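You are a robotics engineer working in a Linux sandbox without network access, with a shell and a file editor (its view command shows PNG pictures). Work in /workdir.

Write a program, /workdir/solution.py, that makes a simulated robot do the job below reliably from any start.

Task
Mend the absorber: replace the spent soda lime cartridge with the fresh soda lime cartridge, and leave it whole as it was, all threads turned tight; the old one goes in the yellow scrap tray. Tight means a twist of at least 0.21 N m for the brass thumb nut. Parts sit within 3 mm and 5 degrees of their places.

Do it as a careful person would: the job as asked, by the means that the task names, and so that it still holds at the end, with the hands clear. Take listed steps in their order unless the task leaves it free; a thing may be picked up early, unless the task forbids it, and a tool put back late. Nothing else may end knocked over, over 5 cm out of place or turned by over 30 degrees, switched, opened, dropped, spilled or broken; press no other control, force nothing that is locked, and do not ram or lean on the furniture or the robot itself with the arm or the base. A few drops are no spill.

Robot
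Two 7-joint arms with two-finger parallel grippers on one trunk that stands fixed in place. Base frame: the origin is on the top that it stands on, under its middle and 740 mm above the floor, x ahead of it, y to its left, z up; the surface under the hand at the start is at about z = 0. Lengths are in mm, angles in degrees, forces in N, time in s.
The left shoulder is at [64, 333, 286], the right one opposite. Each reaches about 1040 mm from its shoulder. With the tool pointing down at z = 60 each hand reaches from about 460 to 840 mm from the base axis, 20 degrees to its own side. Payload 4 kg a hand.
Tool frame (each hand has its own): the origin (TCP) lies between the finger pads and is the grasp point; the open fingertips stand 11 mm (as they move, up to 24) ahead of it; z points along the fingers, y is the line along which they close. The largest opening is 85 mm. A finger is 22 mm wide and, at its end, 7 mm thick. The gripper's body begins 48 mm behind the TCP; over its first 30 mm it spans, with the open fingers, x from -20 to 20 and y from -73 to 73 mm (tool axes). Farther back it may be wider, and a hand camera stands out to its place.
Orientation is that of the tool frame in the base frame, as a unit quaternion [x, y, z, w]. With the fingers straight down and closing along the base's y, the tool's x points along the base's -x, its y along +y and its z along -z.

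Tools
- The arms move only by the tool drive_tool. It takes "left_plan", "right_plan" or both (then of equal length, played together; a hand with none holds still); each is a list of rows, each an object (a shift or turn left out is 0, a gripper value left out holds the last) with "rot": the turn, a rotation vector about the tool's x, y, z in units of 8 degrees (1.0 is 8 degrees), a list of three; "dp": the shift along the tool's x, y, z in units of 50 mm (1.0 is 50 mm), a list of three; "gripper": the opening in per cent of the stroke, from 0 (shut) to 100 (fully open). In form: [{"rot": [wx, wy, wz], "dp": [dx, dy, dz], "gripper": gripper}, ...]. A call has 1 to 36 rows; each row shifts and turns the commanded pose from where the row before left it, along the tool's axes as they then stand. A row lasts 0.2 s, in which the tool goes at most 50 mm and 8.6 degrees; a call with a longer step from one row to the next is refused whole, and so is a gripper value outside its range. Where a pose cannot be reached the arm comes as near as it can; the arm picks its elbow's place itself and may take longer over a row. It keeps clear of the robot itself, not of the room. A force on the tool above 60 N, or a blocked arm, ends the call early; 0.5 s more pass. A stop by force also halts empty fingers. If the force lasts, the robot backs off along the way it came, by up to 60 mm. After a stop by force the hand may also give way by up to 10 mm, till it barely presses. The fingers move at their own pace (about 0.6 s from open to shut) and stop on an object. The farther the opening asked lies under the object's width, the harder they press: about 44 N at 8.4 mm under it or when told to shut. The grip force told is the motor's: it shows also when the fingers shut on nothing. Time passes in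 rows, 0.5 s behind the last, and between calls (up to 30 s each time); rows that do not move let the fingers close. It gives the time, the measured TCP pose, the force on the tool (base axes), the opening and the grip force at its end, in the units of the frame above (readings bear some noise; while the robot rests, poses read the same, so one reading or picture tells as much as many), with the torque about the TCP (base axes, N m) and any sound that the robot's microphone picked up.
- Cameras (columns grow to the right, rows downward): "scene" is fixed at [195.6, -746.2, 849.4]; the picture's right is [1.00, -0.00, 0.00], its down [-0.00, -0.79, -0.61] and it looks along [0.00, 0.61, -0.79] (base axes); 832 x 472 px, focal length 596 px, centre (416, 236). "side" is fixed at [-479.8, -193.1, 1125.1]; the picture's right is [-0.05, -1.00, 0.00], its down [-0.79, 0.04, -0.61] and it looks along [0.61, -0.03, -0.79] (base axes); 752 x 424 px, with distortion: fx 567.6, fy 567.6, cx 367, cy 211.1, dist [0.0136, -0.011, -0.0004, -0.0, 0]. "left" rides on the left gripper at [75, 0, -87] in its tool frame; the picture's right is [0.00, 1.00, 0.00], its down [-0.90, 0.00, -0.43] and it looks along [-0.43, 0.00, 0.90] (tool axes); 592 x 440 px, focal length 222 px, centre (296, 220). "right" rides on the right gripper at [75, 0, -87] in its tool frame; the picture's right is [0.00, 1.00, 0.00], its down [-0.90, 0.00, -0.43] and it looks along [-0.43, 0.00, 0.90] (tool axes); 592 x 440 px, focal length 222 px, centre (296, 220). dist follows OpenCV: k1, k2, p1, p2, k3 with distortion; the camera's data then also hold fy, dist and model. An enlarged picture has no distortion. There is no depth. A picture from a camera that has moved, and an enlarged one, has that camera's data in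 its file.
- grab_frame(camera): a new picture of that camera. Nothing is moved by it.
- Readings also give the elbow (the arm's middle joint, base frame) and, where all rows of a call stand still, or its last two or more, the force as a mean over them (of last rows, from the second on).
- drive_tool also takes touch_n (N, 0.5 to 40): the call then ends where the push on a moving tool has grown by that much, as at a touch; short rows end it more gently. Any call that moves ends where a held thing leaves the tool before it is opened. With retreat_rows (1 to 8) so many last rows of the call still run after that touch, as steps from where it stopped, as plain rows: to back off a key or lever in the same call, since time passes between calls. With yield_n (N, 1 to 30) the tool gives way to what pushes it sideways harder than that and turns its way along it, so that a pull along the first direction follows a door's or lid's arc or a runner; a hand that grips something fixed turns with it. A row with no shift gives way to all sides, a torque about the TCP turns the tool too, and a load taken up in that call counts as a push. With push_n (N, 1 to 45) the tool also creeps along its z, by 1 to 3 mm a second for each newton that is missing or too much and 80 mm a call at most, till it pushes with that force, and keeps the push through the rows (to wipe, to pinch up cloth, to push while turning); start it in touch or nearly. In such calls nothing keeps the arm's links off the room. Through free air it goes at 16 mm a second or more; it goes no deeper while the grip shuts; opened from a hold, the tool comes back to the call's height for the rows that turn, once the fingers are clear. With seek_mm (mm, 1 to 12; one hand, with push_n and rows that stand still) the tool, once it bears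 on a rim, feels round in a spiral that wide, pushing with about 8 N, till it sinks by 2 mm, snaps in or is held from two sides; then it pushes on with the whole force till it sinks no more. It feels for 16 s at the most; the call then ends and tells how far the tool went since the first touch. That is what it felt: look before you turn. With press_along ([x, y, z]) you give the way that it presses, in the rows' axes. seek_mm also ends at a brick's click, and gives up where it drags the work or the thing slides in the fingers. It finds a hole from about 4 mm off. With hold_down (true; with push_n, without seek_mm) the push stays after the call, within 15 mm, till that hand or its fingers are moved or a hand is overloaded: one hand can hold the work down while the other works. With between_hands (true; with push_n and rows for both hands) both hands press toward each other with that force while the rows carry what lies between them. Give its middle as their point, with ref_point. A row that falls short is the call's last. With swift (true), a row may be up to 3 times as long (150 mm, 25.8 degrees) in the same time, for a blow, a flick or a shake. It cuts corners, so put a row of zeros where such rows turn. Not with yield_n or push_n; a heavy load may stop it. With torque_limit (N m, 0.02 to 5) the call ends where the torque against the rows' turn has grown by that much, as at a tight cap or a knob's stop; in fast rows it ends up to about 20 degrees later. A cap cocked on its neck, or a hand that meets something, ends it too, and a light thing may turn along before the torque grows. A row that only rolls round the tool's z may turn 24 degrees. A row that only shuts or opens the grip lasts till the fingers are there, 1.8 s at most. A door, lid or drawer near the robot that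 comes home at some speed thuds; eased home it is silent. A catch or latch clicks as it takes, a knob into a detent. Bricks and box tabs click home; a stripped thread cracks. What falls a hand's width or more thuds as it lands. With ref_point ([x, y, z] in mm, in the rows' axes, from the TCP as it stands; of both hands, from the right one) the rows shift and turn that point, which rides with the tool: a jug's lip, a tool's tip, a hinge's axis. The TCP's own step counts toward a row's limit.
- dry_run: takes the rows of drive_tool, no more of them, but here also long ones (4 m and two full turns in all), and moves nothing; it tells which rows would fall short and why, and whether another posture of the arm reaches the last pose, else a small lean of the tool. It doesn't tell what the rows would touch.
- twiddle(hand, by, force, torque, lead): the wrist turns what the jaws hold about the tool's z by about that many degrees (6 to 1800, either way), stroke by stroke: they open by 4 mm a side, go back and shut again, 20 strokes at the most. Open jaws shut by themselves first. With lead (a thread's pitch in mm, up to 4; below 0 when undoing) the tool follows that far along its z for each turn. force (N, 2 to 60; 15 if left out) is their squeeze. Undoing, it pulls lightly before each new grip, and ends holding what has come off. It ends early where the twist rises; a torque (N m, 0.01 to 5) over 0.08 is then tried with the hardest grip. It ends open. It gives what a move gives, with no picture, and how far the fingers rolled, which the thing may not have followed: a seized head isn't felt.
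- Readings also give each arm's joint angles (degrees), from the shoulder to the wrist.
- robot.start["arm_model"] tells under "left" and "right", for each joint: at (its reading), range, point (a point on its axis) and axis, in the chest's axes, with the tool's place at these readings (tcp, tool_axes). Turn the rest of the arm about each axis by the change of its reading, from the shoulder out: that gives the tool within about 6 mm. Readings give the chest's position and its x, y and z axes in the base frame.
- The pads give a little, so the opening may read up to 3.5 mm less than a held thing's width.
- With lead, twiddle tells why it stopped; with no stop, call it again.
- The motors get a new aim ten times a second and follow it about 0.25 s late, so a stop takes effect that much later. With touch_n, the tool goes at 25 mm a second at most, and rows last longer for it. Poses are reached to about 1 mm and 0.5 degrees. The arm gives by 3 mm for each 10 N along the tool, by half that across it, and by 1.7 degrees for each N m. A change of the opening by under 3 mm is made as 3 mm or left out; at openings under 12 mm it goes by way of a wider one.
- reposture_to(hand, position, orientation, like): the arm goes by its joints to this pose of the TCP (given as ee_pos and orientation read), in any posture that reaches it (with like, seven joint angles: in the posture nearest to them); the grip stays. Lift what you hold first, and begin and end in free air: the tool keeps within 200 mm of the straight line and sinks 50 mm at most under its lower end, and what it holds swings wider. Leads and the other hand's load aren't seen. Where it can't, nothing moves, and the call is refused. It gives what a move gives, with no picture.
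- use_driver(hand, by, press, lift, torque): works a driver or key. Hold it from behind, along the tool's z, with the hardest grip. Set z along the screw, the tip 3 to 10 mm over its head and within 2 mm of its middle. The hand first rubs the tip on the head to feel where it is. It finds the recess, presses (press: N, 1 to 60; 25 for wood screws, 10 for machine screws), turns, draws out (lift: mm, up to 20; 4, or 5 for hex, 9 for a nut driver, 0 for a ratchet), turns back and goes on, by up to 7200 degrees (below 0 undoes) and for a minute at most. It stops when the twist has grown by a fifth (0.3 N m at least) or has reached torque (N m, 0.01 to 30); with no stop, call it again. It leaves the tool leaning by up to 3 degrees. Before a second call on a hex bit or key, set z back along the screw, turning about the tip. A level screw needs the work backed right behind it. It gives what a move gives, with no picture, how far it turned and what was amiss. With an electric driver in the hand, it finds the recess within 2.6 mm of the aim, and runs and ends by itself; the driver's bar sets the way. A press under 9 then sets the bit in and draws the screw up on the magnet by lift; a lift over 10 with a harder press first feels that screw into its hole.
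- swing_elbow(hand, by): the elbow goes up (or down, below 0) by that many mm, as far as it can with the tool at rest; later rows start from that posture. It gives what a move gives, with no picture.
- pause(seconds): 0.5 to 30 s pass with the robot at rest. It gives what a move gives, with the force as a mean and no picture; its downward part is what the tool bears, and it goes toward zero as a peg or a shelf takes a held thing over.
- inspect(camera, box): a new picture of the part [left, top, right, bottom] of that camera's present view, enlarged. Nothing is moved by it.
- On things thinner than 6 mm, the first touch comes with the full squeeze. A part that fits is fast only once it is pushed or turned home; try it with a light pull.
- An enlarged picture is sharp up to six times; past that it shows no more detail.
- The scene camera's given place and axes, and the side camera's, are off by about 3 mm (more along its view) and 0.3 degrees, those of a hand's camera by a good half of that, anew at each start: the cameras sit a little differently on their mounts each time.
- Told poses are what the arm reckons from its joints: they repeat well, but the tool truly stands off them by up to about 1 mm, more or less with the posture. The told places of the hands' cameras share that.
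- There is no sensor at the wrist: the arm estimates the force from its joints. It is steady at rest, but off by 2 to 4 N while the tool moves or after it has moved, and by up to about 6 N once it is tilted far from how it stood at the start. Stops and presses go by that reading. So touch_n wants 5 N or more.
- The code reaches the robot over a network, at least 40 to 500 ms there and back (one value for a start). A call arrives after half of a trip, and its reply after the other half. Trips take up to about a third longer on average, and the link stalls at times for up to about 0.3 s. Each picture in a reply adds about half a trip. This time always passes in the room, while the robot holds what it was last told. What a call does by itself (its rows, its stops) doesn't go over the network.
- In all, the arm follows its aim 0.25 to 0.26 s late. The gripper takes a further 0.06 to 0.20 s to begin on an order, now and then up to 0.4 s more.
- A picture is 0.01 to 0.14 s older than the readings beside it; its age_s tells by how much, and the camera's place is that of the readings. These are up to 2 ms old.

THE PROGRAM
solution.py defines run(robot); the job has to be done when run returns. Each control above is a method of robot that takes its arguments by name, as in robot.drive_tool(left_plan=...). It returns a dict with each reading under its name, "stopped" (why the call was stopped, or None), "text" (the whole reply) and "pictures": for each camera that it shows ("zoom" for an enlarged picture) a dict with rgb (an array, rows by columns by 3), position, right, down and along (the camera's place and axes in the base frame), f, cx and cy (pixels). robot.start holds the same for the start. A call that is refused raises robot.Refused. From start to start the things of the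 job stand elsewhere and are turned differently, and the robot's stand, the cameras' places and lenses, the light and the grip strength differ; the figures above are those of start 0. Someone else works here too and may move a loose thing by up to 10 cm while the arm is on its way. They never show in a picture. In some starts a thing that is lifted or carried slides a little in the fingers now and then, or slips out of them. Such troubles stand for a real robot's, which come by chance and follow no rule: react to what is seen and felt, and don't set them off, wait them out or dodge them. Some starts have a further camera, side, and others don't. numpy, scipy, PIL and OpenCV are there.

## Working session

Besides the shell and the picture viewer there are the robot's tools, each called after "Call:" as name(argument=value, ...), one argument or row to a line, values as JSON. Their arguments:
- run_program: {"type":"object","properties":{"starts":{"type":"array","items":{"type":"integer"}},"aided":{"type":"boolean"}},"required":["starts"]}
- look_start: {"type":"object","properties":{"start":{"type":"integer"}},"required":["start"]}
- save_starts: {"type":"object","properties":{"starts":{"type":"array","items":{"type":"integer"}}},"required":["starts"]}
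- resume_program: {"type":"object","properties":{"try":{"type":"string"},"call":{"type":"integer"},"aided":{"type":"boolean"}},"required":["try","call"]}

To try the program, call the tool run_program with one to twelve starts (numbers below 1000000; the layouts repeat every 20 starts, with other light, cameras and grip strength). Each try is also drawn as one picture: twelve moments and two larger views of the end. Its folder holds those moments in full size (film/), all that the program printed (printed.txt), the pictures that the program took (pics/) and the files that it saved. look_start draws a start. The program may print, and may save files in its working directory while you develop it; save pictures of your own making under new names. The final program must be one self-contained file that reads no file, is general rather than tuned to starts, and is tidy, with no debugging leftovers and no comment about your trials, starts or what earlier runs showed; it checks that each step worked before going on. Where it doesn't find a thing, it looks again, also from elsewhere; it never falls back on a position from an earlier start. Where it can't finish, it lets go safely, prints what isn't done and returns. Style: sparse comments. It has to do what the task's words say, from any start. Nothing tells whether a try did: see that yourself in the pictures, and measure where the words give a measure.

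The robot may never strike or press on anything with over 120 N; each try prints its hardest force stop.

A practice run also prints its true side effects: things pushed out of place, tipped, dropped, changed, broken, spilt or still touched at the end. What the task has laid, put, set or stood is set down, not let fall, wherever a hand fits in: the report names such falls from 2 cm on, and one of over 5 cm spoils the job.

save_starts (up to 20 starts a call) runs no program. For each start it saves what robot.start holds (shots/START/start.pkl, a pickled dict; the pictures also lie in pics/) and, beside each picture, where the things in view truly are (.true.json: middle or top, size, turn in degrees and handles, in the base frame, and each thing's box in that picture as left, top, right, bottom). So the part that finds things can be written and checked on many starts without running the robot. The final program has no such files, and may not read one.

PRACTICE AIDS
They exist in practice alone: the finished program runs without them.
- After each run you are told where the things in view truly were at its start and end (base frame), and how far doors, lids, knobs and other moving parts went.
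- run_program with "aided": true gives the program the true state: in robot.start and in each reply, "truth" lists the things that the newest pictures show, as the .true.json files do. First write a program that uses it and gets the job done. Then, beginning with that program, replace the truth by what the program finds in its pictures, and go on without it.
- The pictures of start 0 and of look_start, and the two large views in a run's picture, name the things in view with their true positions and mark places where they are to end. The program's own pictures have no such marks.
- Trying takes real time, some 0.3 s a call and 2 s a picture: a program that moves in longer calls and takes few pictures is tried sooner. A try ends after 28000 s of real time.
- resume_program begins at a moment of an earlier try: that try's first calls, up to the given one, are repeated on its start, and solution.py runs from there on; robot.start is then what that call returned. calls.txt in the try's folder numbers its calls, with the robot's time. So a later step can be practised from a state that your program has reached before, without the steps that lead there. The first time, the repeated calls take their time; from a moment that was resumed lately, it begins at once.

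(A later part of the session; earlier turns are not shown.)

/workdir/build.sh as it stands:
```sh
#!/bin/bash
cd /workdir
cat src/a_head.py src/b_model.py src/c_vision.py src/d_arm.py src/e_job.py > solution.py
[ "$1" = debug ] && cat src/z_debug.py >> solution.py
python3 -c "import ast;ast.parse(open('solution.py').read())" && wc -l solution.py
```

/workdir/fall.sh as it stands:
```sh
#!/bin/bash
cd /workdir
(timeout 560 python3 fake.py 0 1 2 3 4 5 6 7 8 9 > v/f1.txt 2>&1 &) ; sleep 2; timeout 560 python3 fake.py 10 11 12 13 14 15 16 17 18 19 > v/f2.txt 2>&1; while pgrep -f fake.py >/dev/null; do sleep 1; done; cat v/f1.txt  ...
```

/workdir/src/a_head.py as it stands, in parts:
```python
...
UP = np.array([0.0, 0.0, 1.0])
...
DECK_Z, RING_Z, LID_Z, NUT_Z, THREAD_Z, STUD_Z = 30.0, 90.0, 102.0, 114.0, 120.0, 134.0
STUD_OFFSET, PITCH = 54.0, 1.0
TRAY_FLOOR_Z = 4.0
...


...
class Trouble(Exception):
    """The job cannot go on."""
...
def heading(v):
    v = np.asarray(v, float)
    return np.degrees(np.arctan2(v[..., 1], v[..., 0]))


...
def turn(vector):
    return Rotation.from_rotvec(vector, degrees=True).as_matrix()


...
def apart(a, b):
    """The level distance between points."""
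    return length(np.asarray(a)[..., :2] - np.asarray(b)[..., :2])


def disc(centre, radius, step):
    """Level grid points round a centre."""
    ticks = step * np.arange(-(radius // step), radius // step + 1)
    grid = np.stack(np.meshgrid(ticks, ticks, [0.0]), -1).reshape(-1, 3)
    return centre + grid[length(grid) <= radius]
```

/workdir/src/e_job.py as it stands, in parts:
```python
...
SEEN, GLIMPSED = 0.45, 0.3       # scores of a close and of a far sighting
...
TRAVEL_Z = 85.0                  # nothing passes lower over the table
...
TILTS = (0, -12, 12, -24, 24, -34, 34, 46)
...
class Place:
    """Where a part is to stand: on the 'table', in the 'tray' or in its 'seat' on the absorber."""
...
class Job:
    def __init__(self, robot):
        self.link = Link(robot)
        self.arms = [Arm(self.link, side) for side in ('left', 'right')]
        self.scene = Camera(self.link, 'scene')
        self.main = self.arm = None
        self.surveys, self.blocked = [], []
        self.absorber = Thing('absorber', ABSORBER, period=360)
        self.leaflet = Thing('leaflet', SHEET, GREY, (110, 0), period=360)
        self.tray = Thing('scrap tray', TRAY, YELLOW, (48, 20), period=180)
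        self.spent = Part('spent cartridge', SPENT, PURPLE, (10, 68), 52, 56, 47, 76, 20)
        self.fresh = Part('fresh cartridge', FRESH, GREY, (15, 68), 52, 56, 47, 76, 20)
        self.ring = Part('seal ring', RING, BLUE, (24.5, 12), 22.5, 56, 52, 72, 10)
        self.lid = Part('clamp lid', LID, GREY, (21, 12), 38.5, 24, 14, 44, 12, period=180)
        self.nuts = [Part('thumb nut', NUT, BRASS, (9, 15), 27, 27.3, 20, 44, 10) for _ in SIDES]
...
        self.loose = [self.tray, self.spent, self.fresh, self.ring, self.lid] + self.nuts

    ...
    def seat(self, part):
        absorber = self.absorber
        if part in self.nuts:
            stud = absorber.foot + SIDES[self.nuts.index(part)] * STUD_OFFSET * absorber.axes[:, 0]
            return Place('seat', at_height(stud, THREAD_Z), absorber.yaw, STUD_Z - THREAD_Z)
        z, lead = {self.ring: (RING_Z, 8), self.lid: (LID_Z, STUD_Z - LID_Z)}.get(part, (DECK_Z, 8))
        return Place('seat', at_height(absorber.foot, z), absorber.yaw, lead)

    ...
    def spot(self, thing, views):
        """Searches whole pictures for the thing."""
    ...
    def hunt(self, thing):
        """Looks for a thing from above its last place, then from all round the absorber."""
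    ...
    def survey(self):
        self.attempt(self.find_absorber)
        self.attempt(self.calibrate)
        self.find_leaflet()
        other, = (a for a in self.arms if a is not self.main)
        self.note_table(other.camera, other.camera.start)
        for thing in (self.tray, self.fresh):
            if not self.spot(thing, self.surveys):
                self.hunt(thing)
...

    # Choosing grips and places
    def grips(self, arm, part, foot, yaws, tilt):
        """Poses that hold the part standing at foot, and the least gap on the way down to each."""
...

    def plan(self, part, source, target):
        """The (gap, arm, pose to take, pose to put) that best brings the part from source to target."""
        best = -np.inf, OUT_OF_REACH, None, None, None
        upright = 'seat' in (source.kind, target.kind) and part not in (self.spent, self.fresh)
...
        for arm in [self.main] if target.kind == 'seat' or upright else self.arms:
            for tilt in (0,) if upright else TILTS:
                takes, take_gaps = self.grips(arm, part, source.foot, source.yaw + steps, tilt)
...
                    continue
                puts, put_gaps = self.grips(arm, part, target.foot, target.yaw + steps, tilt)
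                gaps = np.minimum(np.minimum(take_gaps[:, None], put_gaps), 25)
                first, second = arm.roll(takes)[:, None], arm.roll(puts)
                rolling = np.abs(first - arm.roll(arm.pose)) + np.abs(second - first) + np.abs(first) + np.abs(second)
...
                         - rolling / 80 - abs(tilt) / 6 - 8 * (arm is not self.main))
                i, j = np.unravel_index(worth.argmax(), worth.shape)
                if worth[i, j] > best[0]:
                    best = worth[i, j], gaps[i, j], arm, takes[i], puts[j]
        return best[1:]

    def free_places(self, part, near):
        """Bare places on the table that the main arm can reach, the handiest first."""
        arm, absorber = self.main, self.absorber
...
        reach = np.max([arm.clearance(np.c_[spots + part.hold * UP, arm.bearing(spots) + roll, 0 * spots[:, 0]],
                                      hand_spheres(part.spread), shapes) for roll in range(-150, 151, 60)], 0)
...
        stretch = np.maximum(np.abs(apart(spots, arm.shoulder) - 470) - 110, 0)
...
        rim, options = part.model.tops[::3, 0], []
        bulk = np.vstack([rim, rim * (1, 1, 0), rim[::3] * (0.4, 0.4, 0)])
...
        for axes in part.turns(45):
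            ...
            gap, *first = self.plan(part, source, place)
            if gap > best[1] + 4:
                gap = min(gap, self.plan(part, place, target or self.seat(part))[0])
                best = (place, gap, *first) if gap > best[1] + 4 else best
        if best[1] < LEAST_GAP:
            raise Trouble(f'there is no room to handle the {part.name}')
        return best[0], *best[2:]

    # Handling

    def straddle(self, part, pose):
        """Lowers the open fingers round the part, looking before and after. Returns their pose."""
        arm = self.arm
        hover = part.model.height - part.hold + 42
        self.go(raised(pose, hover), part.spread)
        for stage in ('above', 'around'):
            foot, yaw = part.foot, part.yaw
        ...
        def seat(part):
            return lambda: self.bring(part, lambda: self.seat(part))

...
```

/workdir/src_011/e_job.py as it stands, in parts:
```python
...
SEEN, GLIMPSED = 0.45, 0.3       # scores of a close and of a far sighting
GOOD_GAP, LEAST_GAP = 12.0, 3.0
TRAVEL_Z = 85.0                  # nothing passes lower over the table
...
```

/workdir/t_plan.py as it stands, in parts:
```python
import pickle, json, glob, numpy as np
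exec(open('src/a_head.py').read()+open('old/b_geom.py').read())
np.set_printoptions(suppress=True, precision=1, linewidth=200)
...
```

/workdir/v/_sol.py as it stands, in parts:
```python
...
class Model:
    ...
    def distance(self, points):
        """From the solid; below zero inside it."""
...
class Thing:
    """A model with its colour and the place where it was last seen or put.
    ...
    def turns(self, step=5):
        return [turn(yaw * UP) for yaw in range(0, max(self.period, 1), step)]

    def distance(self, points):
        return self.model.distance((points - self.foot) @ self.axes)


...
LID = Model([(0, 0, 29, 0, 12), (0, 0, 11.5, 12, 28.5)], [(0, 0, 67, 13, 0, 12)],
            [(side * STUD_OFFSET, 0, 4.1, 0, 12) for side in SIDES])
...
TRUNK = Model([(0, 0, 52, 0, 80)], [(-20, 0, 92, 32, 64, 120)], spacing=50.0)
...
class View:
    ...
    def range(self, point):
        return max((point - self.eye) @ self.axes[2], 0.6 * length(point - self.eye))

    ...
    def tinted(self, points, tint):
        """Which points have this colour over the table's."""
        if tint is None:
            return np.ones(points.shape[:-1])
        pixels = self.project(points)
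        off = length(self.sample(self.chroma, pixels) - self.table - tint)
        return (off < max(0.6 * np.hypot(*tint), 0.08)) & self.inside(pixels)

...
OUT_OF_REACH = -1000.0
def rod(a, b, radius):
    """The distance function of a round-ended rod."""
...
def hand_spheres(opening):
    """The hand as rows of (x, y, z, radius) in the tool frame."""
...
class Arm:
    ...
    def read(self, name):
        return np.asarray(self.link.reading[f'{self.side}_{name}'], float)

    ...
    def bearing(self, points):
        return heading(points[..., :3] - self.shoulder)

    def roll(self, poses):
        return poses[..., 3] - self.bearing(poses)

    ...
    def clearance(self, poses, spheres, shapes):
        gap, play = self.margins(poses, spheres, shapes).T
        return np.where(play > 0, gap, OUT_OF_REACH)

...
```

```bash
cd /workdir && pgrep -f rec.py; diff src_011/e_job.py src/e_job.py; python3 - <<'EOF'
s=open('src/e_job.py').read()
a=s.index("    def plan(self, part, source, target):"); b=s.index("    # Handling")
new='''    def plan(self, part, source, target):
        """The (gap, arm, pose to take, pose to put) that best brings the part from source to target."""
        best = -np.inf, OUT_OF_REACH, None, None, None
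        upright = 'seat' in (source.kind, target.kind) and part not in (self.spent, self.fresh)
        steps = np.arange(0, 360, 15)
        period = part.period or 15
        mismatch = np.where((steps[:, None] - steps) % period, np.inf, 8 * (steps % period > 0))
        for arm in [self.main] if target.kind == 'seat' or upright else self.arms:
            for tilt in (0,) if upright else TILTS:
                takes, take_gaps = self.grips(arm, part, source.foot, source.yaw + steps, tilt)
                if take_gaps.max() < LEAST_GAP:
                    continue
                puts, put_gaps = self.grips(arm, part, target.foot, target.yaw + steps, tilt)
                gaps = np.minimum(np.minimum(take_gaps[:, None], put_gaps), 25)
                first, second = arm.roll(takes)[:, None], arm.roll(puts)
                rolling = np.abs(first - arm.roll(arm.pose)) + np.abs(second - first) + np.abs(first) + np.abs(second)
                worth = (gaps + np.minimum(take_gaps[:, None] + put_gaps, 60) / 5 - mismatch
                         - rolling / 80 - abs(tilt) / 6 - 8 * (arm is not self.main))
                i, j = np.unravel_index(worth.argmax(), worth.shape)
                if worth[i, j] > best[0]:
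                    best = worth[i, j], gaps[i, j], arm, takes[i], puts[j]
        return best[1:]

    def free_places(self, part, near):
        """Bare places on the table that the main arm can reach, the handiest first."""
        arm, absorber = self.main, self.absorber
        shapes = self.shapes(arm, [part])
        spots = disc(absorber.foot, 420, 18)
        inside = (spots - absorber.foot) @ absorber.axes[:, 1] > part.model.radius + 40 - TABLE_EDGE
        spots = spots[inside & (np.abs(apart(spots, arm.shoulder) - 490) < 230) & (self.leaflet.distance(spots) > 30)]
        reach = np.max([arm.clearance(np.c_[spots + part.hold * UP, arm.bearing(spots) + roll, 0 * spots[:, 0]],
                                      hand_spheres(part.spread), shapes) for roll in range(-150, 151, 60)], 0)
        tall = [TRUNK.distance, self.leaflet.distance] + [a.shapes(a.rest)[0] for a in self.arms]
        leeway = np.min([shape(spots + 40 * UP) for shape in tall], 0)
        stretch = np.maximum(np.abs(apart(spots, arm.shoulder) - 470) - 110, 0)
        handy = np.minimum(reach, 25) + 0.3 * np.minimum(leeway, 130) - 0.1 * apart(spots, near) - 0.15 * stretch
        rim, options = part.model.tops[::3, 0], []
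        bulk = np.vstack([rim, rim * (1, 1, 0), rim[::3] * (0.4, 0.4, 0)])
        shapes += tall + [rod(foot, foot + UP, 30) for foot in self.blocked]
        shapes += [self.lid_place.distance] if part in self.nuts and self.lid.foot[2] > DECK_Z else []
        for axes in part.turns(45):
            points = spots[:, None] + bulk @ (absorber.axes @ axes).T
            room = np.min([shape(points).min(1) for shape in shapes], 0)
            bare = np.any([view.tinted(points * (1, 1, 0), (0, 0)) for view in self.surveys], 0).mean(1)
            worth = handy + np.minimum(room, 45) + 60 * bare
            options += [(worth[i], Place('table', spots[i], heading(absorber.axes @ axes[:, 0])))
                        for i in np.flatnonzero((room > 14) & (reach > LEAST_GAP))]
        chosen = []
        for _, place in sorted(options, key=lambda option: -option[0]):
            if len(chosen) < 30 and all(apart(place.foot, p.foot) > 40 or place.yaw != p.yaw for p in chosen):
                chosen.append(place)
        return chosen

    def next_move(self, part, target):
        """The place to bring the part to next, and the plan; by way of the table where no grip serves both ends."""
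        seated = part.foot[2] > DECK_Z - 5 and apart(part.foot, self.absorber.foot) < STUD_OFFSET + 6
        source = Place('seat' if seated else 'table', part.foot, part.yaw)
        best = (target, *self.plan(part, source, target)) if target else (None, OUT_OF_REACH)
        for place in self.free_places(part, (part.foot + target.foot) / 2 if target else part.foot):
            if best[1] >= GOOD_GAP:
                break
            gap, *first = self.plan(part, source, place)
            if gap > best[1] + 4:
                gap = min(gap, self.plan(part, place, target or self.seat(part))[0])
                best = (place, gap, *first) if gap > best[1] + 4 else best
        if best[1] < LEAST_GAP:
            raise Trouble(f'there is no room to handle the {part.name}')
        return best[0], *best[2:]

'''
s=s[:a]+new+s[b:]
s=s.replace("""            if not self.spot(thing, self.surveys):
                self.hunt(thing)
""","""            if not self.spot(thing, self.surveys):
                self.hunt(thing)
        place = self.next_move(self.lid, None)[0]
        self.lid_place.foot, self.lid_place.axes = place.foot, turn(place.yaw * UP)
""")
s=s.replace("""        self.loose = [self.tray,""","""        self.lid_place = Thing('place kept for the lid', LID)
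        self.loose = [self.tray,""")
s=s.replace("GOOD_GAP, LEAST_GAP = 12.0, 3.0","GOOD_GAP, LEAST_GAP = 12.0, 1.0")
open('src/e_job.py','w').write(s)
s=open('src/a_head.py').read()
s=s.replace("TRAY_FLOOR_Z = 4.0\n","TRAY_FLOOR_Z = 4.0\nTABLE_EDGE = 330.0  # from the absorber, which is screwed down, on the side away from its valves\n")
open('src/a_head.py','w').write(s)
EOF
(timeout 570 python3 rec.py 0 2 3 7 > v/r1.txt 2>&1 &); sleep 2; timeout 570 python3 rec.py 10 11 13 17 > v/r2.txt 2>&1; sleep 5; cat v/r1.txt v/r2.txt | cut -c1-400
```

```text
9c9
< TILTS = (0, -12, 12, -24, 24, -34, 34)
---
> TILTS = (0, -12, 12, -24, 24, -34, 34, 46)
264c264,266
<         poses = arm.poses_at(foot + (part.hold + abs(tilt) / 12 * (part.hold < 40)) * UP, yaws, tilt)
---
>         poses = arm.poses_at(foot + part.hold * UP, yaws, tilt)
>         if part.hold > part.model.height:
>             poses[:, :3] += min(abs(tilt) / 10, 2) * UP - 0.44 * (tilt - np.clip(tilt, -24, 24)) * flat(poses[:, 3])
274c276
<         for arm in self.arms if target.kind != 'seat' and part not in self.nuts else [self.main]:
---
>         for arm in [self.main] if target.kind == 'seat' or upright else self.arms:
0 ok t 867 cpu 145 calls 326 pics 63 sw 5 worst (36, 'base', 'left', 'take off the lid') q [ 68.  60. 120.  95. 147.]
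    h100 thumL>ta-140 -38 h100 thumL>ta140 89 clamL>ta 89 -115 sealL>ta140 -38 spenL>trt12 fresL>set-12 sealL>se clamL>se thumL>se h100 thumL>se h100 h100 h100 h100
  BAD 0 of 50
2 ok t 876 cpu 85 calls 327 pics 63 sw 4 worst (48, 'base', 'left', 'seat the fresh car') q [ 67.  57. 121. 105. 140.]
    h100 thumL>ta-162 90 h100 thumL>ta -90 -108 clamL>ta-180 -36 sealL>ta-252 72 spenL>trt12 fresL>se sealL>se clamL>se thumL>se h100 thumL>se h100 h100 h100 h100
  BAD 0 of 50
10 ok t 895 cpu 114 calls 332 pics 63 sw 3 worst (24, 'base', 'left', 'put the seal ring ') q [ 71.  51. 138. 100. 137.]
    h100 thumL>ta 64 -115 h100 thumL>ta-153 102 clamL>ta-153 -76 sealL>ta 0 -102 spenR>trt-12 fresL>se sealL>se clamL>se thumL>se h100 thumL>se h100 h100 h100 h100
  BAD 1 of 50 seal :[ 137 -377]base12
11 ok t 917 cpu 78 calls 339 pics 63 sw 10 worst (56, 'base', 'right', 'seat the fresh car') q [ 67.  59. 138.  94. 156.]
    h100 thumR>ta -51 -102 h100 thumR>ta165 64 clamR>ta 140 -115 sealR>ta140 165 spenL>tr fresR>set-12 sealR>se clamR>se thumR>se h100 thumR>se h100 h100 h100 h100
  BAD 0 of 50
13 ok t 959 cpu 134 calls 363 pics 67 sw 5 worst (40, 'up', 'left', 'seat the fresh car') q [ 70.  43. 133. 103. 142.]
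    h80 thumL>ta-153 127 h100 thumL>ta115 165 clamL>ta178 76 sealL>ta216 242 spenL>ta216 344 spenR>trt-12 fresL>set-12 sealL>se clamL>se thumL>se h80 thumL>se h100 h100 h80 h100
  BAD 2 of 50 fresh:[-16 -92]trunk14 thumb:[83 22]trunk20
17 ok t 905 cpu 61 calls 337 pics 63 sw 8 worst (92, 'up', 'left', 'put the lid back') q [ 55.  61. 135. 105. 148.]
    h100 thumL>ta-180 36 h100 thumL>ta-162 108 clamL>ta -18 -126 sealL>ta-252 90 spenR>trt-12 fresL>se sealL>se clamL>se thumL>se h100 thumL>se h100 h100 h100 h100
  BAD 0 of 50
```

```bash
cd /workdir && sleep 60; pgrep -f rec.py; cat v/r1.txt | tail -7| cut -c1-400; ./fall.sh | cut -c1-200
```

```text
4575
4577
0 ok t 867 cpu 145 calls 326 pics 63 sw 5 worst (36, 'base', 'left', 'take off the lid') q [ 68.  60. 120.  95. 147.]
    h100 thumL>ta-140 -38 h100 thumL>ta140 89 clamL>ta 89 -115 sealL>ta140 -38 spenL>trt12 fresL>set-12 sealL>se clamL>se thumL>se h100 thumL>se h100 h100 h100 h100
  BAD 0 of 50
2 ok t 876 cpu 85 calls 327 pics 63 sw 4 worst (48, 'base', 'left', 'seat the fresh car') q [ 67.  57. 121. 105. 140.]
    h100 thumL>ta-162 90 h100 thumL>ta -90 -108 clamL>ta-180 -36 sealL>ta-252 72 spenL>trt12 fresL>se sealL>se clamL>se thumL>se h100 thumL>se h100 h100 h100 h100
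  BAD 0 of 50
0 ok t 867 cpu 13 calls 326 pics 63 sw 5 worst (36, 'base', 'left', 'take off the lid') q [ 68.  60. 120.  95. 147.]
    thumL>ta-140 -38 thumL>ta140 89 clamL>ta 89 -115 sealL>ta140 -38 spenL>trt12 fresL>set-12   h100
1 ok t 877 cpu 14 calls 328 pics 63 sw 7 worst (50, 'up', 'left', 'put the lid back') q [ 68.  48. 135.  94. 166.]
    thumL>ta153 -76 thumL>ta229 -76 clamL>ta 25 -127 sealL>ta 204 -153 spenL>tr fresL>set-12   h100
2 ok t 876 cpu 14 calls 327 pics 63 sw 4 worst (48, 'base', 'left', 'seat the fresh car') q [ 67.  57. 121. 105. 140.]
    thumL>ta-162 90 thumL>ta -90 -108 clamL>ta-180 -36 sealL>ta-252 72 spenL>trt12 fresL>se   h100
3 ok t 905 cpu 14 calls 340 pics 63 sw 12 worst (43, 'base', 'left', 'run the second nut') q [ 62.  42. 121.  98. 155.]
    thumL>ta-13 165 thumL>ta165 -89 clamL>ta191 140 sealL>ta 51 178 spenL>tr fresL>set12   h100
4 ok t 895 cpu 14 calls 336 pics 63 sw 5 worst (50, 'up', 'left', 'take off the lid') q [ 60.  55. 138.  96. 159.]
    thumL>ta140 -89 thumL>ta153 102 clamL>ta -25 -127 sealL>ta -0 178 spenR>tr fresL>set-12   h100
5 ok t 879 cpu 14 calls 330 pics 63 sw 7 worst (49, 'base', 'left', 'take off the first') q [ 70.  49. 112. 102. 136.]
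    thumL>ta 64 -115 thumL>ta153 0 clamL>ta191 89 sealL>ta267 165 spenL>trt12 fresL>se   h100
6 ok t 868 cpu 13 calls 327 pics 63 sw 3 worst (39, 'base', 'left', 'seat the fresh car') q [ 66.  43. 116.  99. 155.]
    thumL>ta-115 -115 thumL>ta153 102 clamL>ta 115 -115 sealL>ta-153 -25 spenL>trt12 fresL>se   h100
7 ok t 912 cpu 15 calls 348 pics 67 sw 11 worst (91, 'base', 'left', 'put the spent cart') q [ 67.  48. 134.  98. 147.]
    thumL>ta-180 54 thumL>ta-252 54 clamL>ta -18 -126 sealL>ta-180 126 spenL>ta-234 -18 spenL>trt24 fresL>se   h100
8 ok t 924 cpu 13 calls 344 pics 63 sw 14 worst (48, 'base', 'left', 'run the second nut') q [ 61.  56. 135.  97. 151.]
    thumL>ta-162 72 thumL>ta162 -18 clamL>ta 18 -126 sealL>ta-360 216 spenR>trt-12 fresL>set-12   h100
9 ok t 886 cpu 15 calls 328 pics 63 sw 2 worst (55, 'base', 'left', 'run the first nut ') q [ 69.  54. 135. 100. 144.]
    thumL>ta 38 -115 thumL>ta153 102 clamL>ta-115 -115 sealL>ta 127 -127 spenR>trt-12 fresL>se   h100
10 ok t 895 cpu 14 calls 332 pics 63 sw 3 worst (24, 'base', 'left', 'put the seal ring ') q [ 71.  51. 138. 100. 137.]
    thumL>ta 64 -115 thumL>ta-153 102 clamL>ta-153 -76 sealL>ta 0 -102 spenR>trt-12 fresL>se   h100
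11 ok t 917 cpu 15 calls 339 pics 63 sw 10 worst (56, 'base', 'right', 'seat the fresh car') q [ 67.  59. 138.  94. 156.]
    thumR>ta -51 -102 thumR>ta165 64 clamR>ta 140 -115 sealR>ta140 165 spenL>tr fresR>set-12  thumR>se thumR>se h100
12 ok t 891 cpu 13 calls 333 pics 63 sw 12 worst (65, 'base', 'left', 'put the spent cart') q [ 66.  58. 137. 103. 148.]
    thumL>ta-162 90 thumL>ta-216 144 clamL>ta 18 -126 sealL>ta-126 162 spenL>tr fresL>set-12   h100
13 ok t 959 cpu 17 calls 363 pics 67 sw 5 worst (40, 'up', 'left', 'seat the fresh car') q [ 70.  43. 133. 103. 142.]
    h80 thumL>ta-153 127 thumL>ta115 165 clamL>ta178 76 sealL>ta216 242 spenL>ta216 344 spenR>trt-12 fresL>set-12  thumL>se h80 thumL>se h80 h100
14 ok t 876 cpu 14 calls 329 pics 63 sw 5 worst (54, 'base', 'left', 'put the lid back') q [ 65.  61. 137.  97. 149.]
    thumL>ta178 51 thumL>ta140 -64 clamL>ta 25 -127 sealL>ta255 76 spenL>tr fresL>set-12   h100
15 ok t 874 cpu 14 calls 329 pics 63 sw 6 worst (49, 'up', 'left', 'take off the lid') q [ 69.  40. 132.  93. 156.]
    thumL>ta153 -51 thumL>ta 204 -102 clamL>ta 25 -127 sealL>ta255 -51 spenL>tr fresL>set-12   h100
16 ok t 874 cpu 15 calls 328 pics 63 sw 6 worst (49, 'up', 'left', 'put the lid back') q [ 65.  40. 136.  96. 154.]
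    thumL>ta165 115 thumL>ta -0 178 clamL>ta 25 -127 sealL>ta 204 -127 spenL>tr fresL>set-12   h100
17 ok t 905 cpu 14 calls 337 pics 63 sw 8 worst (92, 'up', 'left', 'put the lid back') q [ 55.  61. 135. 105. 148.]
    thumL>ta-180 36 thumL>ta-162 108 clamL>ta -18 -126 sealL>ta-252 90 spenR>trt-12 fresL>se   h100
18 ok t 916 cpu 14 calls 341 pics 63 sw 14 worst (55, 'base', 'left', 'take off the first') q [ 67.  67. 135. 103. 143.]
    thumL>ta 38 -115 thumL>ta 115 -115 clamL>ta-115 -115 sealL>ta165 89 spenR>trt-12 fresL>set-12   h100
19 ok t 906 cpu 16 calls 333 pics 63 sw 7 worst (71, 'up', 'right', 'take off the seal ') q [ 65.  67. 138. 101. 155.]
    thumR>ta -64 -115 thumR>ta165 64 clamR>ta 140 -115 sealR>ta178 -25 spenL>tr fresR>se  thumR>se thumR>se h100
```

```bash
cd /workdir && pkill -f rec.py; ./build.sh debug; (timeout 1500 python3 rec.py 3 7 1 4 > v/r1.txt 2>&1 &); sleep 3
```

```text
1417 solution.py
```

Call:
run_program(
  starts=[11,20,42,43,44,46,47,48,52,53,55,59],
  aided=true,
)

```text
start 11: the program ran to its end; ended at 874 s after 379 calls; force stops 0; side effects: none; picture: runs/012_start11/film.png
truly, at the start (base frame, mm): fresh soda lime cartridge middle [184.0, 364.0, 34.0], turned 41.0 degrees; seal ring middle [271.0, 182.0, 96.0], turned -135.0 degrees; clamp lid middle [271.0, 182.0, 116.0], turned -135.0 degrees; brass thumb nut middle [309.0, 220.0, 121.0], turned -135.0 degrees; brass thumb nut middle [233.0, 144.0, 121.0], turned -135.0 degrees; spent soda lime cartridge middle [271.0, 182.0, 64.0], turned -135.0 degrees; yellow scrap tray top [141.0, -88.0, 4.0], turned -117.0 degrees; leaflet middle [513.0, 12.0, 133.0], turned -119.0 degrees; scrap tray middle [141.0, -88.0, 15.0], turned -117.0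 degrees
truly, at the end (base frame, mm): fresh soda lime cartridge middle [271.0, 182.0, 64.0], turned 41.0 degrees; seal ring middle [271.0, 183.0, 96.0], turned -135.0 degrees; clamp lid middle [271.0, 182.0, 116.0], turned -135.0 degrees; brass thumb nut middle [309.0, 220.0, 122.0], turned 6.0 degrees; brass thumb nut middle [233.0, 144.0, 121.0], turned -53.0 degrees; spent soda lime cartridge middle [140.0, -86.0, 38.0], turned 135.0 degrees; yellow scrap tray top [141.0, -88.0, 4.0], turned -117.0 degrees; leaflet middle [513.0, 12.0, 133.0], turned -119.0 degrees; scrap tray middle [141.0, -88.0, 15.0], turned -117.0 degrees
fresh cartridge: the fresh cartridge is not where it was
cpu 30

start 20: the program ran to its end; ended at 1016 s after 391 calls; force stops 0; side effects: none; picture: runs/012_start20/film.png
truly, at the start (base frame, mm): fresh soda lime cartridge middle [159.0, 26.0, 34.0], turned -154.0 degrees; seal ring middle [207.0, -189.0, 96.0], turned -45.0 degrees; clamp lid middle [207.0, -189.0, 116.0], turned -45.0 degrees; brass thumb nut middle [169.0, -151.0, 121.0], turned -45.0 degrees; brass thumb nut middle [245.0, -227.0, 121.0], turned -45.0 degrees; spent soda lime cartridge middle [207.0, -189.0, 64.0], turned -45.0 degrees; yellow scrap tray top [413.0, -337.0, 4.0], turned -57.0 degrees; leaflet middle [429.0, 8.0, 133.0], turned -48.0 degrees; scrap tray middle [413.0, -337.0, 15.0], turned -57.0 degrees; leaflet middle [639.0, 243.0, 133.0], turned 135.0 degrees
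truly, at the end (base frame, mm): fresh soda lime cartridge middle [207.0, -189.0, 64.0], turned 174.0 degrees; seal ring middle [207.0, -189.0, 96.0], turned -30.0 degrees; clamp lid middle [207.0, -189.0, 116.0], turned -45.0 degrees; brass thumb nut middle [169.0, -151.0, 122.0], turned -8.0 degrees; brass thumb nut middle [245.0, -227.0, 121.0], turned 92.0 degrees; spent soda lime cartridge middle [413.0, -336.0, 38.0], turned -30.0 degrees; yellow scrap tray top [413.0, -337.0, 4.0], turned -57.0 degrees; scrap tray middle [413.0, -337.0, 15.0], turned -57.0 degrees; leaflet middle [429.0, 8.0, 133.0], turned -48.0 degrees
fresh cartridge: stopped in row 4 (left hand): the held thing left the tool; the commanded pose is now the measured one
thumb nut: the thumb nut is not where it was
cpu 34

start 42: the program ran to its end; ended at 921 s after 363 calls; force stops 0; side effects: none; picture: runs/012_start42/film.png
truly, at the start (base frame, mm): fresh soda lime cartridge middle [100.0, -164.0, 34.0], turned 131.0 degrees; seal ring middle [263.0, -180.0, 96.0], turned -90.0 degrees; clamp lid middle [263.0, -180.0, 116.0], turned -90.0 degrees; brass thumb nut middle [263.0, -126.0, 121.0], turned -90.0 degrees; brass thumb nut middle [263.0, -234.0, 121.0], turned -90.0 degrees; spent soda lime cartridge middle [263.0, -180.0, 64.0], turned -90.0 degrees; yellow scrap tray top [279.0, -385.0, 4.0], turned -89.0 degrees; scrap tray middle [279.0, -385.0, 15.0], turned -89.0 degrees; leaflet middle [569.0, -194.0, 133.0], turned -97.0 degrees
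truly, at the end (base frame, mm): fresh soda lime cartridge middle [263.0, -181.0, 64.0], turned 131.0 degrees; seal ring middle [263.0, -182.0, 96.0], turned -86.0 degrees; clamp lid middle [264.0, -181.0, 116.0], turned -90.0 degrees; brass thumb nut middle [263.0, -126.0, 122.0], turned 119.0 degrees; brass thumb nut middle [263.0, -234.0, 121.0], turned 36.0 degrees; spent soda lime cartridge middle [279.0, -383.0, 38.0], turned -105.0 degrees; yellow scrap tray top [279.0, -385.0, 4.0], turned -89.0 degrees; scrap tray middle [279.0, -385.0, 15.0], turned -89.0 degrees; leaflet middle [569.0, -194.0, 133.0], turned -97.0 degrees
cpu 28

start 43: the program ran to its end; ended at 1019 s after 381 calls; force stops 0; side effects: none; picture: runs/012_start43/film.png
truly, at the start (base frame, mm): fresh soda lime cartridge middle [23.0, -126.0, 34.0], turned -30.0 degrees; seal ring middle [136.0, -118.0, 96.0], turned -45.0 degrees; clamp lid middle [136.0, -118.0, 116.0], turned -45.0 degrees; brass thumb nut middle [98.0, -80.0, 121.0], turned -45.0 degrees; brass thumb nut middle [175.0, -156.0, 121.0], turned -45.0 degrees; spent soda lime cartridge middle [136.0, -118.0, 64.0], turned -45.0 degrees; yellow scrap tray top [299.0, -253.0, 4.0], turned -48.0 degrees; leaflet middle [408.0, 39.0, 133.0], turned -54.0 degrees; scrap tray middle [299.0, -253.0, 15.0], turned -48.0 degrees; leaflet middle [568.0, 313.0, 133.0], turned 135.0 degrees
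truly, at the end (base frame, mm): fresh soda lime cartridge middle [137.0, -119.0, 64.0], turned 90.0 degrees; seal ring middle [137.0, -119.0, 96.0], turned -90.0 degrees; clamp lid middle [137.0, -119.0, 116.0], turned -45.0 degrees; brass thumb nut middle [98.0, -80.0, 122.0], turned 30.0 degrees; brass thumb nut middle [175.0, -156.0, 121.0], turned 79.0 degrees; spent soda lime cartridge middle [300.0, -254.0, 38.0], turned -30.0 degrees; yellow scrap tray top [299.0, -253.0, 4.0], turned -48.0 degrees; scrap tray middle [299.0, -253.0, 15.0], turned -48.0 degrees; leaflet middle [408.0, 39.0, 133.0], turned -54.0 degrees
clamp lid: nothing bears the part
cpu 30

start 44: the program ran to its end; ended at 839 s after 366 calls; force stops 0; side effects: none; picture: runs/012_start44/film.png
truly, at the start (base frame, mm): fresh soda lime cartridge middle [182.0, 99.0, 34.0], turned 29.0 degrees; seal ring middle [207.0, -118.0, 96.0], turned -45.0 degrees; clamp lid middle [207.0, -118.0, 116.0], turned -45.0 degrees; brass thumb nut middle [169.0, -80.0, 121.0], turned -45.0 degrees; brass thumb nut middle [245.0, -156.0, 121.0], turned -45.0 degrees; spent soda lime cartridge middle [207.0, -118.0, 64.0], turned -45.0 degrees; yellow scrap tray top [401.0, -285.0, 4.0], turned -29.0 degrees; leaflet middle [515.0, 5.0, 133.0], turned -59.0 degrees; scrap tray middle [401.0, -285.0, 15.0], turned -29.0 degrees
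truly, at the end (base frame, mm): fresh soda lime cartridge middle [208.0, -119.0, 64.0], turned 14.0 degrees; seal ring middle [207.0, -119.0, 96.0], turned -44.0 degrees; clamp lid middle [207.0, -117.0, 116.0], turned -45.0 degrees; brass thumb nut middle [169.0, -80.0, 122.0], turned 95.0 degrees; brass thumb nut middle [245.0, -156.0, 121.0], turned 18.0 degrees; spent soda lime cartridge middle [403.0, -285.0, 38.0], turned -30.0 degrees; yellow scrap tray top [401.0, -285.0, 4.0], turned -29.0 degrees; scrap tray middle [401.0, -285.0, 15.0], turned -29.0 degrees; leaflet middle [515.0, 5.0, 133.0], turned -59.0 degrees
cpu 28

start 46: the program ran to its end; ended at 912 s after 369 calls; force stops 0; side effects: none; picture: runs/012_start46/film.png
truly, at the start (base frame, mm): fresh soda lime cartridge middle [141.0, -228.0, 34.0], turned 161.0 degrees; seal ring middle [243.0, -153.0, 96.0], turned -45.0 degrees; clamp lid middle [243.0, -153.0, 116.0], turned -45.0 degrees; brass thumb nut middle [204.0, -115.0, 121.0], turned -45.0 degrees; brass thumb nut middle [281.0, -192.0, 121.0], turned -45.0 degrees; spent soda lime cartridge middle [243.0, -153.0, 64.0], turned -45.0 degrees; yellow scrap tray top [439.0, -307.0, 4.0], turned -14.0 degrees; leaflet middle [387.0, 49.0, 133.0], turned -46.0 degrees; scrap tray middle [439.0, -307.0, 15.0], turned -14.0 degrees
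truly, at the end (base frame, mm): fresh soda lime cartridge middle [243.0, -154.0, 64.0], turned 134.0 degrees; seal ring middle [243.0, -155.0, 96.0], turned -41.0 degrees; clamp lid middle [242.0, -154.0, 116.0], turned -45.0 degrees; brass thumb nut middle [204.0, -115.0, 122.0], turned -102.0 degrees; brass thumb nut middle [281.0, -192.0, 121.0], turned -48.0 degrees; spent soda lime cartridge middle [440.0, -306.0, 38.0], turned -30.0 degrees; yellow scrap tray top [439.0, -307.0, 4.0], turned -14.0 degrees; leaflet middle [387.0, 49.0, 133.0], turned -46.0 degrees; scrap tray middle [439.0, -307.0, 15.0], turned -14.0 degrees
clamp lid: the clamp lid is not where it was
cpu 37

start 47: the program ran to its end; ended at 621 s after 257 calls; force stops 3, the hardest at 74 N; side effects: abs seal is still touched; picture: runs/012_start47/film.png
truly, at the start (base frame, mm): fresh soda lime cartridge middle [235.0, -33.0, 34.0], turned 120.0 degrees; seal ring middle [263.0, -180.0, 96.0], turned -90.0 degrees; clamp lid middle [263.0, -180.0, 116.0], turned -90.0 degrees; brass thumb nut middle [263.0, -126.0, 121.0], turned -90.0 degrees; brass thumb nut middle [263.0, -234.0, 121.0], turned -90.0 degrees; spent soda lime cartridge middle [263.0, -180.0, 64.0], turned -90.0 degrees; yellow scrap tray top [210.0, -429.0, 4.0], turned -70.0 degrees; leaflet middle [531.0, -51.0, 133.0], turned -90.0 degrees; scrap tray middle [210.0, -429.0, 15.0], turned -70.0 degrees
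truly, at the end (base frame, mm): fresh soda lime cartridge middle [264.0, -180.0, 64.0], turned 177.0 degrees; seal ring middle [175.0, -288.0, 12.0], turned -20.0 degrees; clamp lid middle [137.0, -162.0, 15.0], turned -90.0 degrees; brass thumb nut middle [300.0, 37.0, 8.0], turned -175.0 degrees; brass thumb nut middle [354.0, -18.0, 8.0], turned -105.0 degrees; spent soda lime cartridge middle [210.0, -430.0, 38.0], turned 45.0 degrees; yellow scrap tray top [210.0, -429.0, 4.0], turned -70.0 degrees; scrap tray middle [210.0, -429.0, 15.0], turned -70.0 degrees; leaflet middle [531.0, -51.0, 133.0], turned -90.0 degrees
seal ring: nothing bears the part
seal ring: the seal ring does not go down
seal ring: the seal ring does not go down
seal ring: the seal ring does not go down
seal ring: the seal ring does not go down
seal ring: the seal ring does not go down
seal ring: the seal ring does not go down
seal ring: the seal ring does not go down
Stopped: the seal ring could not be brought to its place. Not done: put the seal ring back; put the lid back; run the first nut down; run the second nut down; tighten the second nut; tighten the first nut; check the second nut
The hand could not be drawn well clear: the seal ring does not go down
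cpu 29

start 48: the program ran to its end; ended at 889 s after 377 calls; force stops 0; side effects: none; picture: runs/012_start48/film.png
truly, at the start (base frame, mm): fresh soda lime cartridge middle [117.0, -1.0, 34.0], turned -22.0 degrees; seal ring middle [213.0, -130.0, 96.0], turned -90.0 degrees; clamp lid middle [213.0, -130.0, 116.0], turned -90.0 degrees; brass thumb nut middle [213.0, -76.0, 121.0], turned -90.0 degrees; brass thumb nut middle [213.0, -184.0, 121.0], turned -90.0 degrees; spent soda lime cartridge middle [213.0, -130.0, 64.0], turned -90.0 degrees; yellow scrap tray top [279.0, -411.0, 4.0], turned -118.0 degrees; leaflet middle [494.0, -103.0, 133.0], turned -90.0 degrees; leaflet middle [823.0, -130.0, 133.0], turned 90.0 degrees; scrap tray middle [279.0, -411.0, 15.0], turned -118.0 degrees
truly, at the end (base frame, mm): fresh soda lime cartridge middle [214.0, -131.0, 64.0], turned -82.0 degrees; seal ring middle [214.0, -131.0, 96.0], turned -164.0 degrees; clamp lid middle [213.0, -131.0, 116.0], turned -90.0 degrees; brass thumb nut middle [213.0, -76.0, 122.0], turned -123.0 degrees; brass thumb nut middle [213.0, -184.0, 121.0], turned -152.0 degrees; spent soda lime cartridge middle [279.0, -410.0, 38.0], turned -165.0 degrees; yellow scrap tray top [279.0, -411.0, 4.0], turned -118.0 degrees; leaflet middle [494.0, -103.0, 133.0], turned -90.0 degrees; scrap tray middle [279.0, -411.0, 15.0], turned -118.0 degrees
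seal ring: the seal ring is not where it was
cpu 28

start 52: the program ran to its end; ended at 873 s after 352 calls; force stops 0; side effects: none; picture: runs/012_start52/film.png
truly, at the start (base frame, mm): fresh soda lime cartridge middle [161.0, 147.0, 34.0], turned 130.0 degrees; seal ring middle [213.0, -130.0, 96.0], turned -90.0 degrees; clamp lid middle [213.0, -130.0, 116.0], turned -90.0 degrees; brass thumb nut middle [213.0, -76.0, 121.0], turned -90.0 degrees; brass thumb nut middle [213.0, -184.0, 121.0], turned -90.0 degrees; spent soda lime cartridge middle [213.0, -130.0, 64.0], turned -90.0 degrees; yellow scrap tray top [217.0, -332.0, 4.0], turned -104.0 degrees; leaflet middle [520.0, -47.0, 133.0], turned -105.0 degrees; leaflet middle [823.0, -130.0, 133.0], turned 90.0 degrees; scrap tray middle [217.0, -332.0, 15.0], turned -104.0 degrees
truly, at the end (base frame, mm): fresh soda lime cartridge middle [213.0, -131.0, 64.0], turned 114.0 degrees; seal ring middle [214.0, -131.0, 96.0], turned -75.0 degrees; clamp lid middle [212.0, -131.0, 116.0], turned -90.0 degrees; brass thumb nut middle [213.0, -76.0, 122.0], turned -81.0 degrees; brass thumb nut middle [213.0, -184.0, 121.0], turned -104.0 degrees; spent soda lime cartridge middle [218.0, -330.0, 38.0], turned -89.0 degrees; yellow scrap tray top [217.0, -332.0, 4.0], turned -104.0 degrees; scrap tray middle [217.0, -332.0, 15.0], turned -104.0 degrees; leaflet middle [520.0, -47.0, 133.0], turned -105.0 degrees
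cpu 27

start 53: the program ran to its end; ended at 395 s after 171 calls; force stops 0; side effects: abs spent is still touched; picture: runs/012_start53/film.png
truly, at the start (base frame, mm): fresh soda lime cartridge middle [60.0, -84.0, 34.0], turned -48.0 degrees; seal ring middle [172.0, -224.0, 96.0], turned -45.0 degrees; clamp lid middle [172.0, -224.0, 116.0], turned -45.0 degrees; brass thumb nut middle [134.0, -186.0, 121.0], turned -45.0 degrees; brass thumb nut middle [210.0, -262.0, 121.0], turned -45.0 degrees; spent soda lime cartridge middle [172.0, -224.0, 64.0], turned -45.0 degrees; yellow scrap tray top [266.0, -442.0, 4.0], turned -12.0 degrees; leaflet middle [312.0, 30.0, 133.0], turned -39.0 degrees; scrap tray middle [266.0, -442.0, 15.0], turned -12.0 degrees; leaflet middle [603.0, 207.0, 133.0], turned 135.0 degrees
truly, at the end (base frame, mm): fresh soda lime cartridge middle [60.0, -84.0, 34.0], turned -48.0 degrees; seal ring middle [478.0, -225.0, 6.0], turned -15.0 degrees; clamp lid middle [370.0, -280.0, 15.0], turned -90.0 degrees; brass thumb nut middle [137.0, -45.0, 8.0], turned 139.0 degrees; brass thumb nut middle [278.0, -335.0, 8.0], turned -165.0 degrees; spent soda lime cartridge middle [567.0, -154.0, 74.0], turned 30.0 degrees; yellow scrap tray top [266.0, -442.0, 4.0], turned -12.0 degrees; leaflet middle [312.0, 30.0, 133.0], turned -39.0 degrees; leaflet middle [603.0, 207.0, 133.0], turned 135.0 degrees; scrap tray middle [266.0, -442.0, 15.0], turned -12.0 degrees
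thumb nut: nothing bears the part
spent cartridge: nothing bears the part
spent cartridge: the spent cartridge does not go down
Stopped: there is no room to set the spent cartridge down. Not done: put the spent cartridge in the tray; seat the fresh cartridge; put the seal ring back; put the lid back; run the first nut down; run the second nut down; tighten the second nut; tighten the first nut; check the second nut
The hand could not be drawn well clear: there is no room to set the spent cartridge down
cpu 21

start 55: the program ran to its end; ended at 473 s after 190 calls; force stops 0; side effects: abs fresh is still touched; picture: runs/012_start55/film.png
truly, at the start (base frame, mm): fresh soda lime cartridge middle [178.0, 121.0, 34.0], turned 136.0 degrees; seal ring middle [172.0, -83.0, 96.0], turned -45.0 degrees; clamp lid middle [172.0, -83.0, 116.0], turned -45.0 degrees; brass thumb nut middle [134.0, -45.0, 121.0], turned -45.0 degrees; brass thumb nut middle [210.0, -121.0, 121.0], turned -45.0 degrees; spent soda lime cartridge middle [172.0, -83.0, 64.0], turned -45.0 degrees; yellow scrap tray top [398.0, -214.0, 4.0], turned -41.0 degrees; leaflet middle [412.0, 106.0, 133.0], turned -48.0 degrees; scrap tray middle [398.0, -214.0, 15.0], turned -41.0 degrees; leaflet middle [603.0, 349.0, 133.0], turned 135.0 degrees
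truly, at the end (base frame, mm): fresh soda lime cartridge middle [130.0, 201.0, 74.0], turned 135.0 degrees; seal ring middle [190.0, -300.0, 6.0], turned 0.0 degrees; clamp lid middle [100.0, -191.0, 15.0], turned 135.0 degrees; brass thumb nut middle [245.0, -228.0, 8.0], turned 142.0 degrees; brass thumb nut middle [298.0, -283.0, 8.0], turned 80.0 degrees; spent soda lime cartridge middle [397.0, -213.0, 38.0], turned -30.0 degrees; yellow scrap tray top [398.0, -214.0, 4.0], turned -41.0 degrees; leaflet middle [412.0, 106.0, 133.0], turned -48.0 degrees
fresh cartridge: the fresh cartridge is not where it was
fresh cartridge: there is no clear way
fresh cartridge: there is no clear way
fresh cartridge: there is no clear way
fresh cartridge: there is no clear way
fresh cartridge: there is no clear way
fresh cartridge: there is no clear way
fresh cartridge: there is no clear way
Stopped: the fresh cartridge could not be brought to its place. Not done: seat the fresh cartridge; put the seal ring back; put the lid back; run the first nut down; run the second nut down; tighten the second nut; tighten the first nut; check the second nut
The hand could not be drawn well clear: there is no clear way
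cpu 51

start 59: the program ran to its end; ended at 1041 s after 378 calls; force stops 0; side effects: none; picture: runs/012_start59/film.png
truly, at the start (base frame, mm): fresh soda lime cartridge middle [413.0, 222.0, 34.0], turned 147.0 degrees; seal ring middle [271.0, 182.0, 96.0], turned -135.0 degrees; clamp lid middle [271.0, 182.0, 116.0], turned -135.0 degrees; brass thumb nut middle [309.0, 220.0, 121.0], turned -135.0 degrees; brass thumb nut middle [233.0, 144.0, 121.0], turned -135.0 degrees; spent soda lime cartridge middle [271.0, 182.0, 64.0], turned -135.0 degrees; yellow scrap tray top [142.0, -90.0, 4.0], turned -105.0 degrees; leaflet middle [535.0, 18.0, 133.0], turned -139.0 degrees; scrap tray middle [142.0, -90.0, 15.0], turned -105.0 degrees
truly, at the end (base frame, mm): fresh soda lime cartridge middle [271.0, 183.0, 64.0], turned 175.0 degrees; seal ring middle [272.0, 183.0, 96.0], turned -134.0 degrees; clamp lid middle [271.0, 183.0, 116.0], turned -135.0 degrees; brass thumb nut middle [309.0, 220.0, 122.0], turned -137.0 degrees; brass thumb nut middle [233.0, 144.0, 121.0], turned -36.0 degrees; spent soda lime cartridge middle [143.0, -91.0, 38.0], turned 133.0 degrees; yellow scrap tray top [142.0, -90.0, 4.0], turned -105.0 degrees; scrap tray middle [142.0, -90.0, 15.0], turned -105.0 degrees; leaflet middle [535.0, 18.0, 133.0], turned -139.0 degrees
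fresh cartridge: stopped in row 6 (right hand): the held thing left the tool; the commanded pose is now the measured one
cpu 32
```

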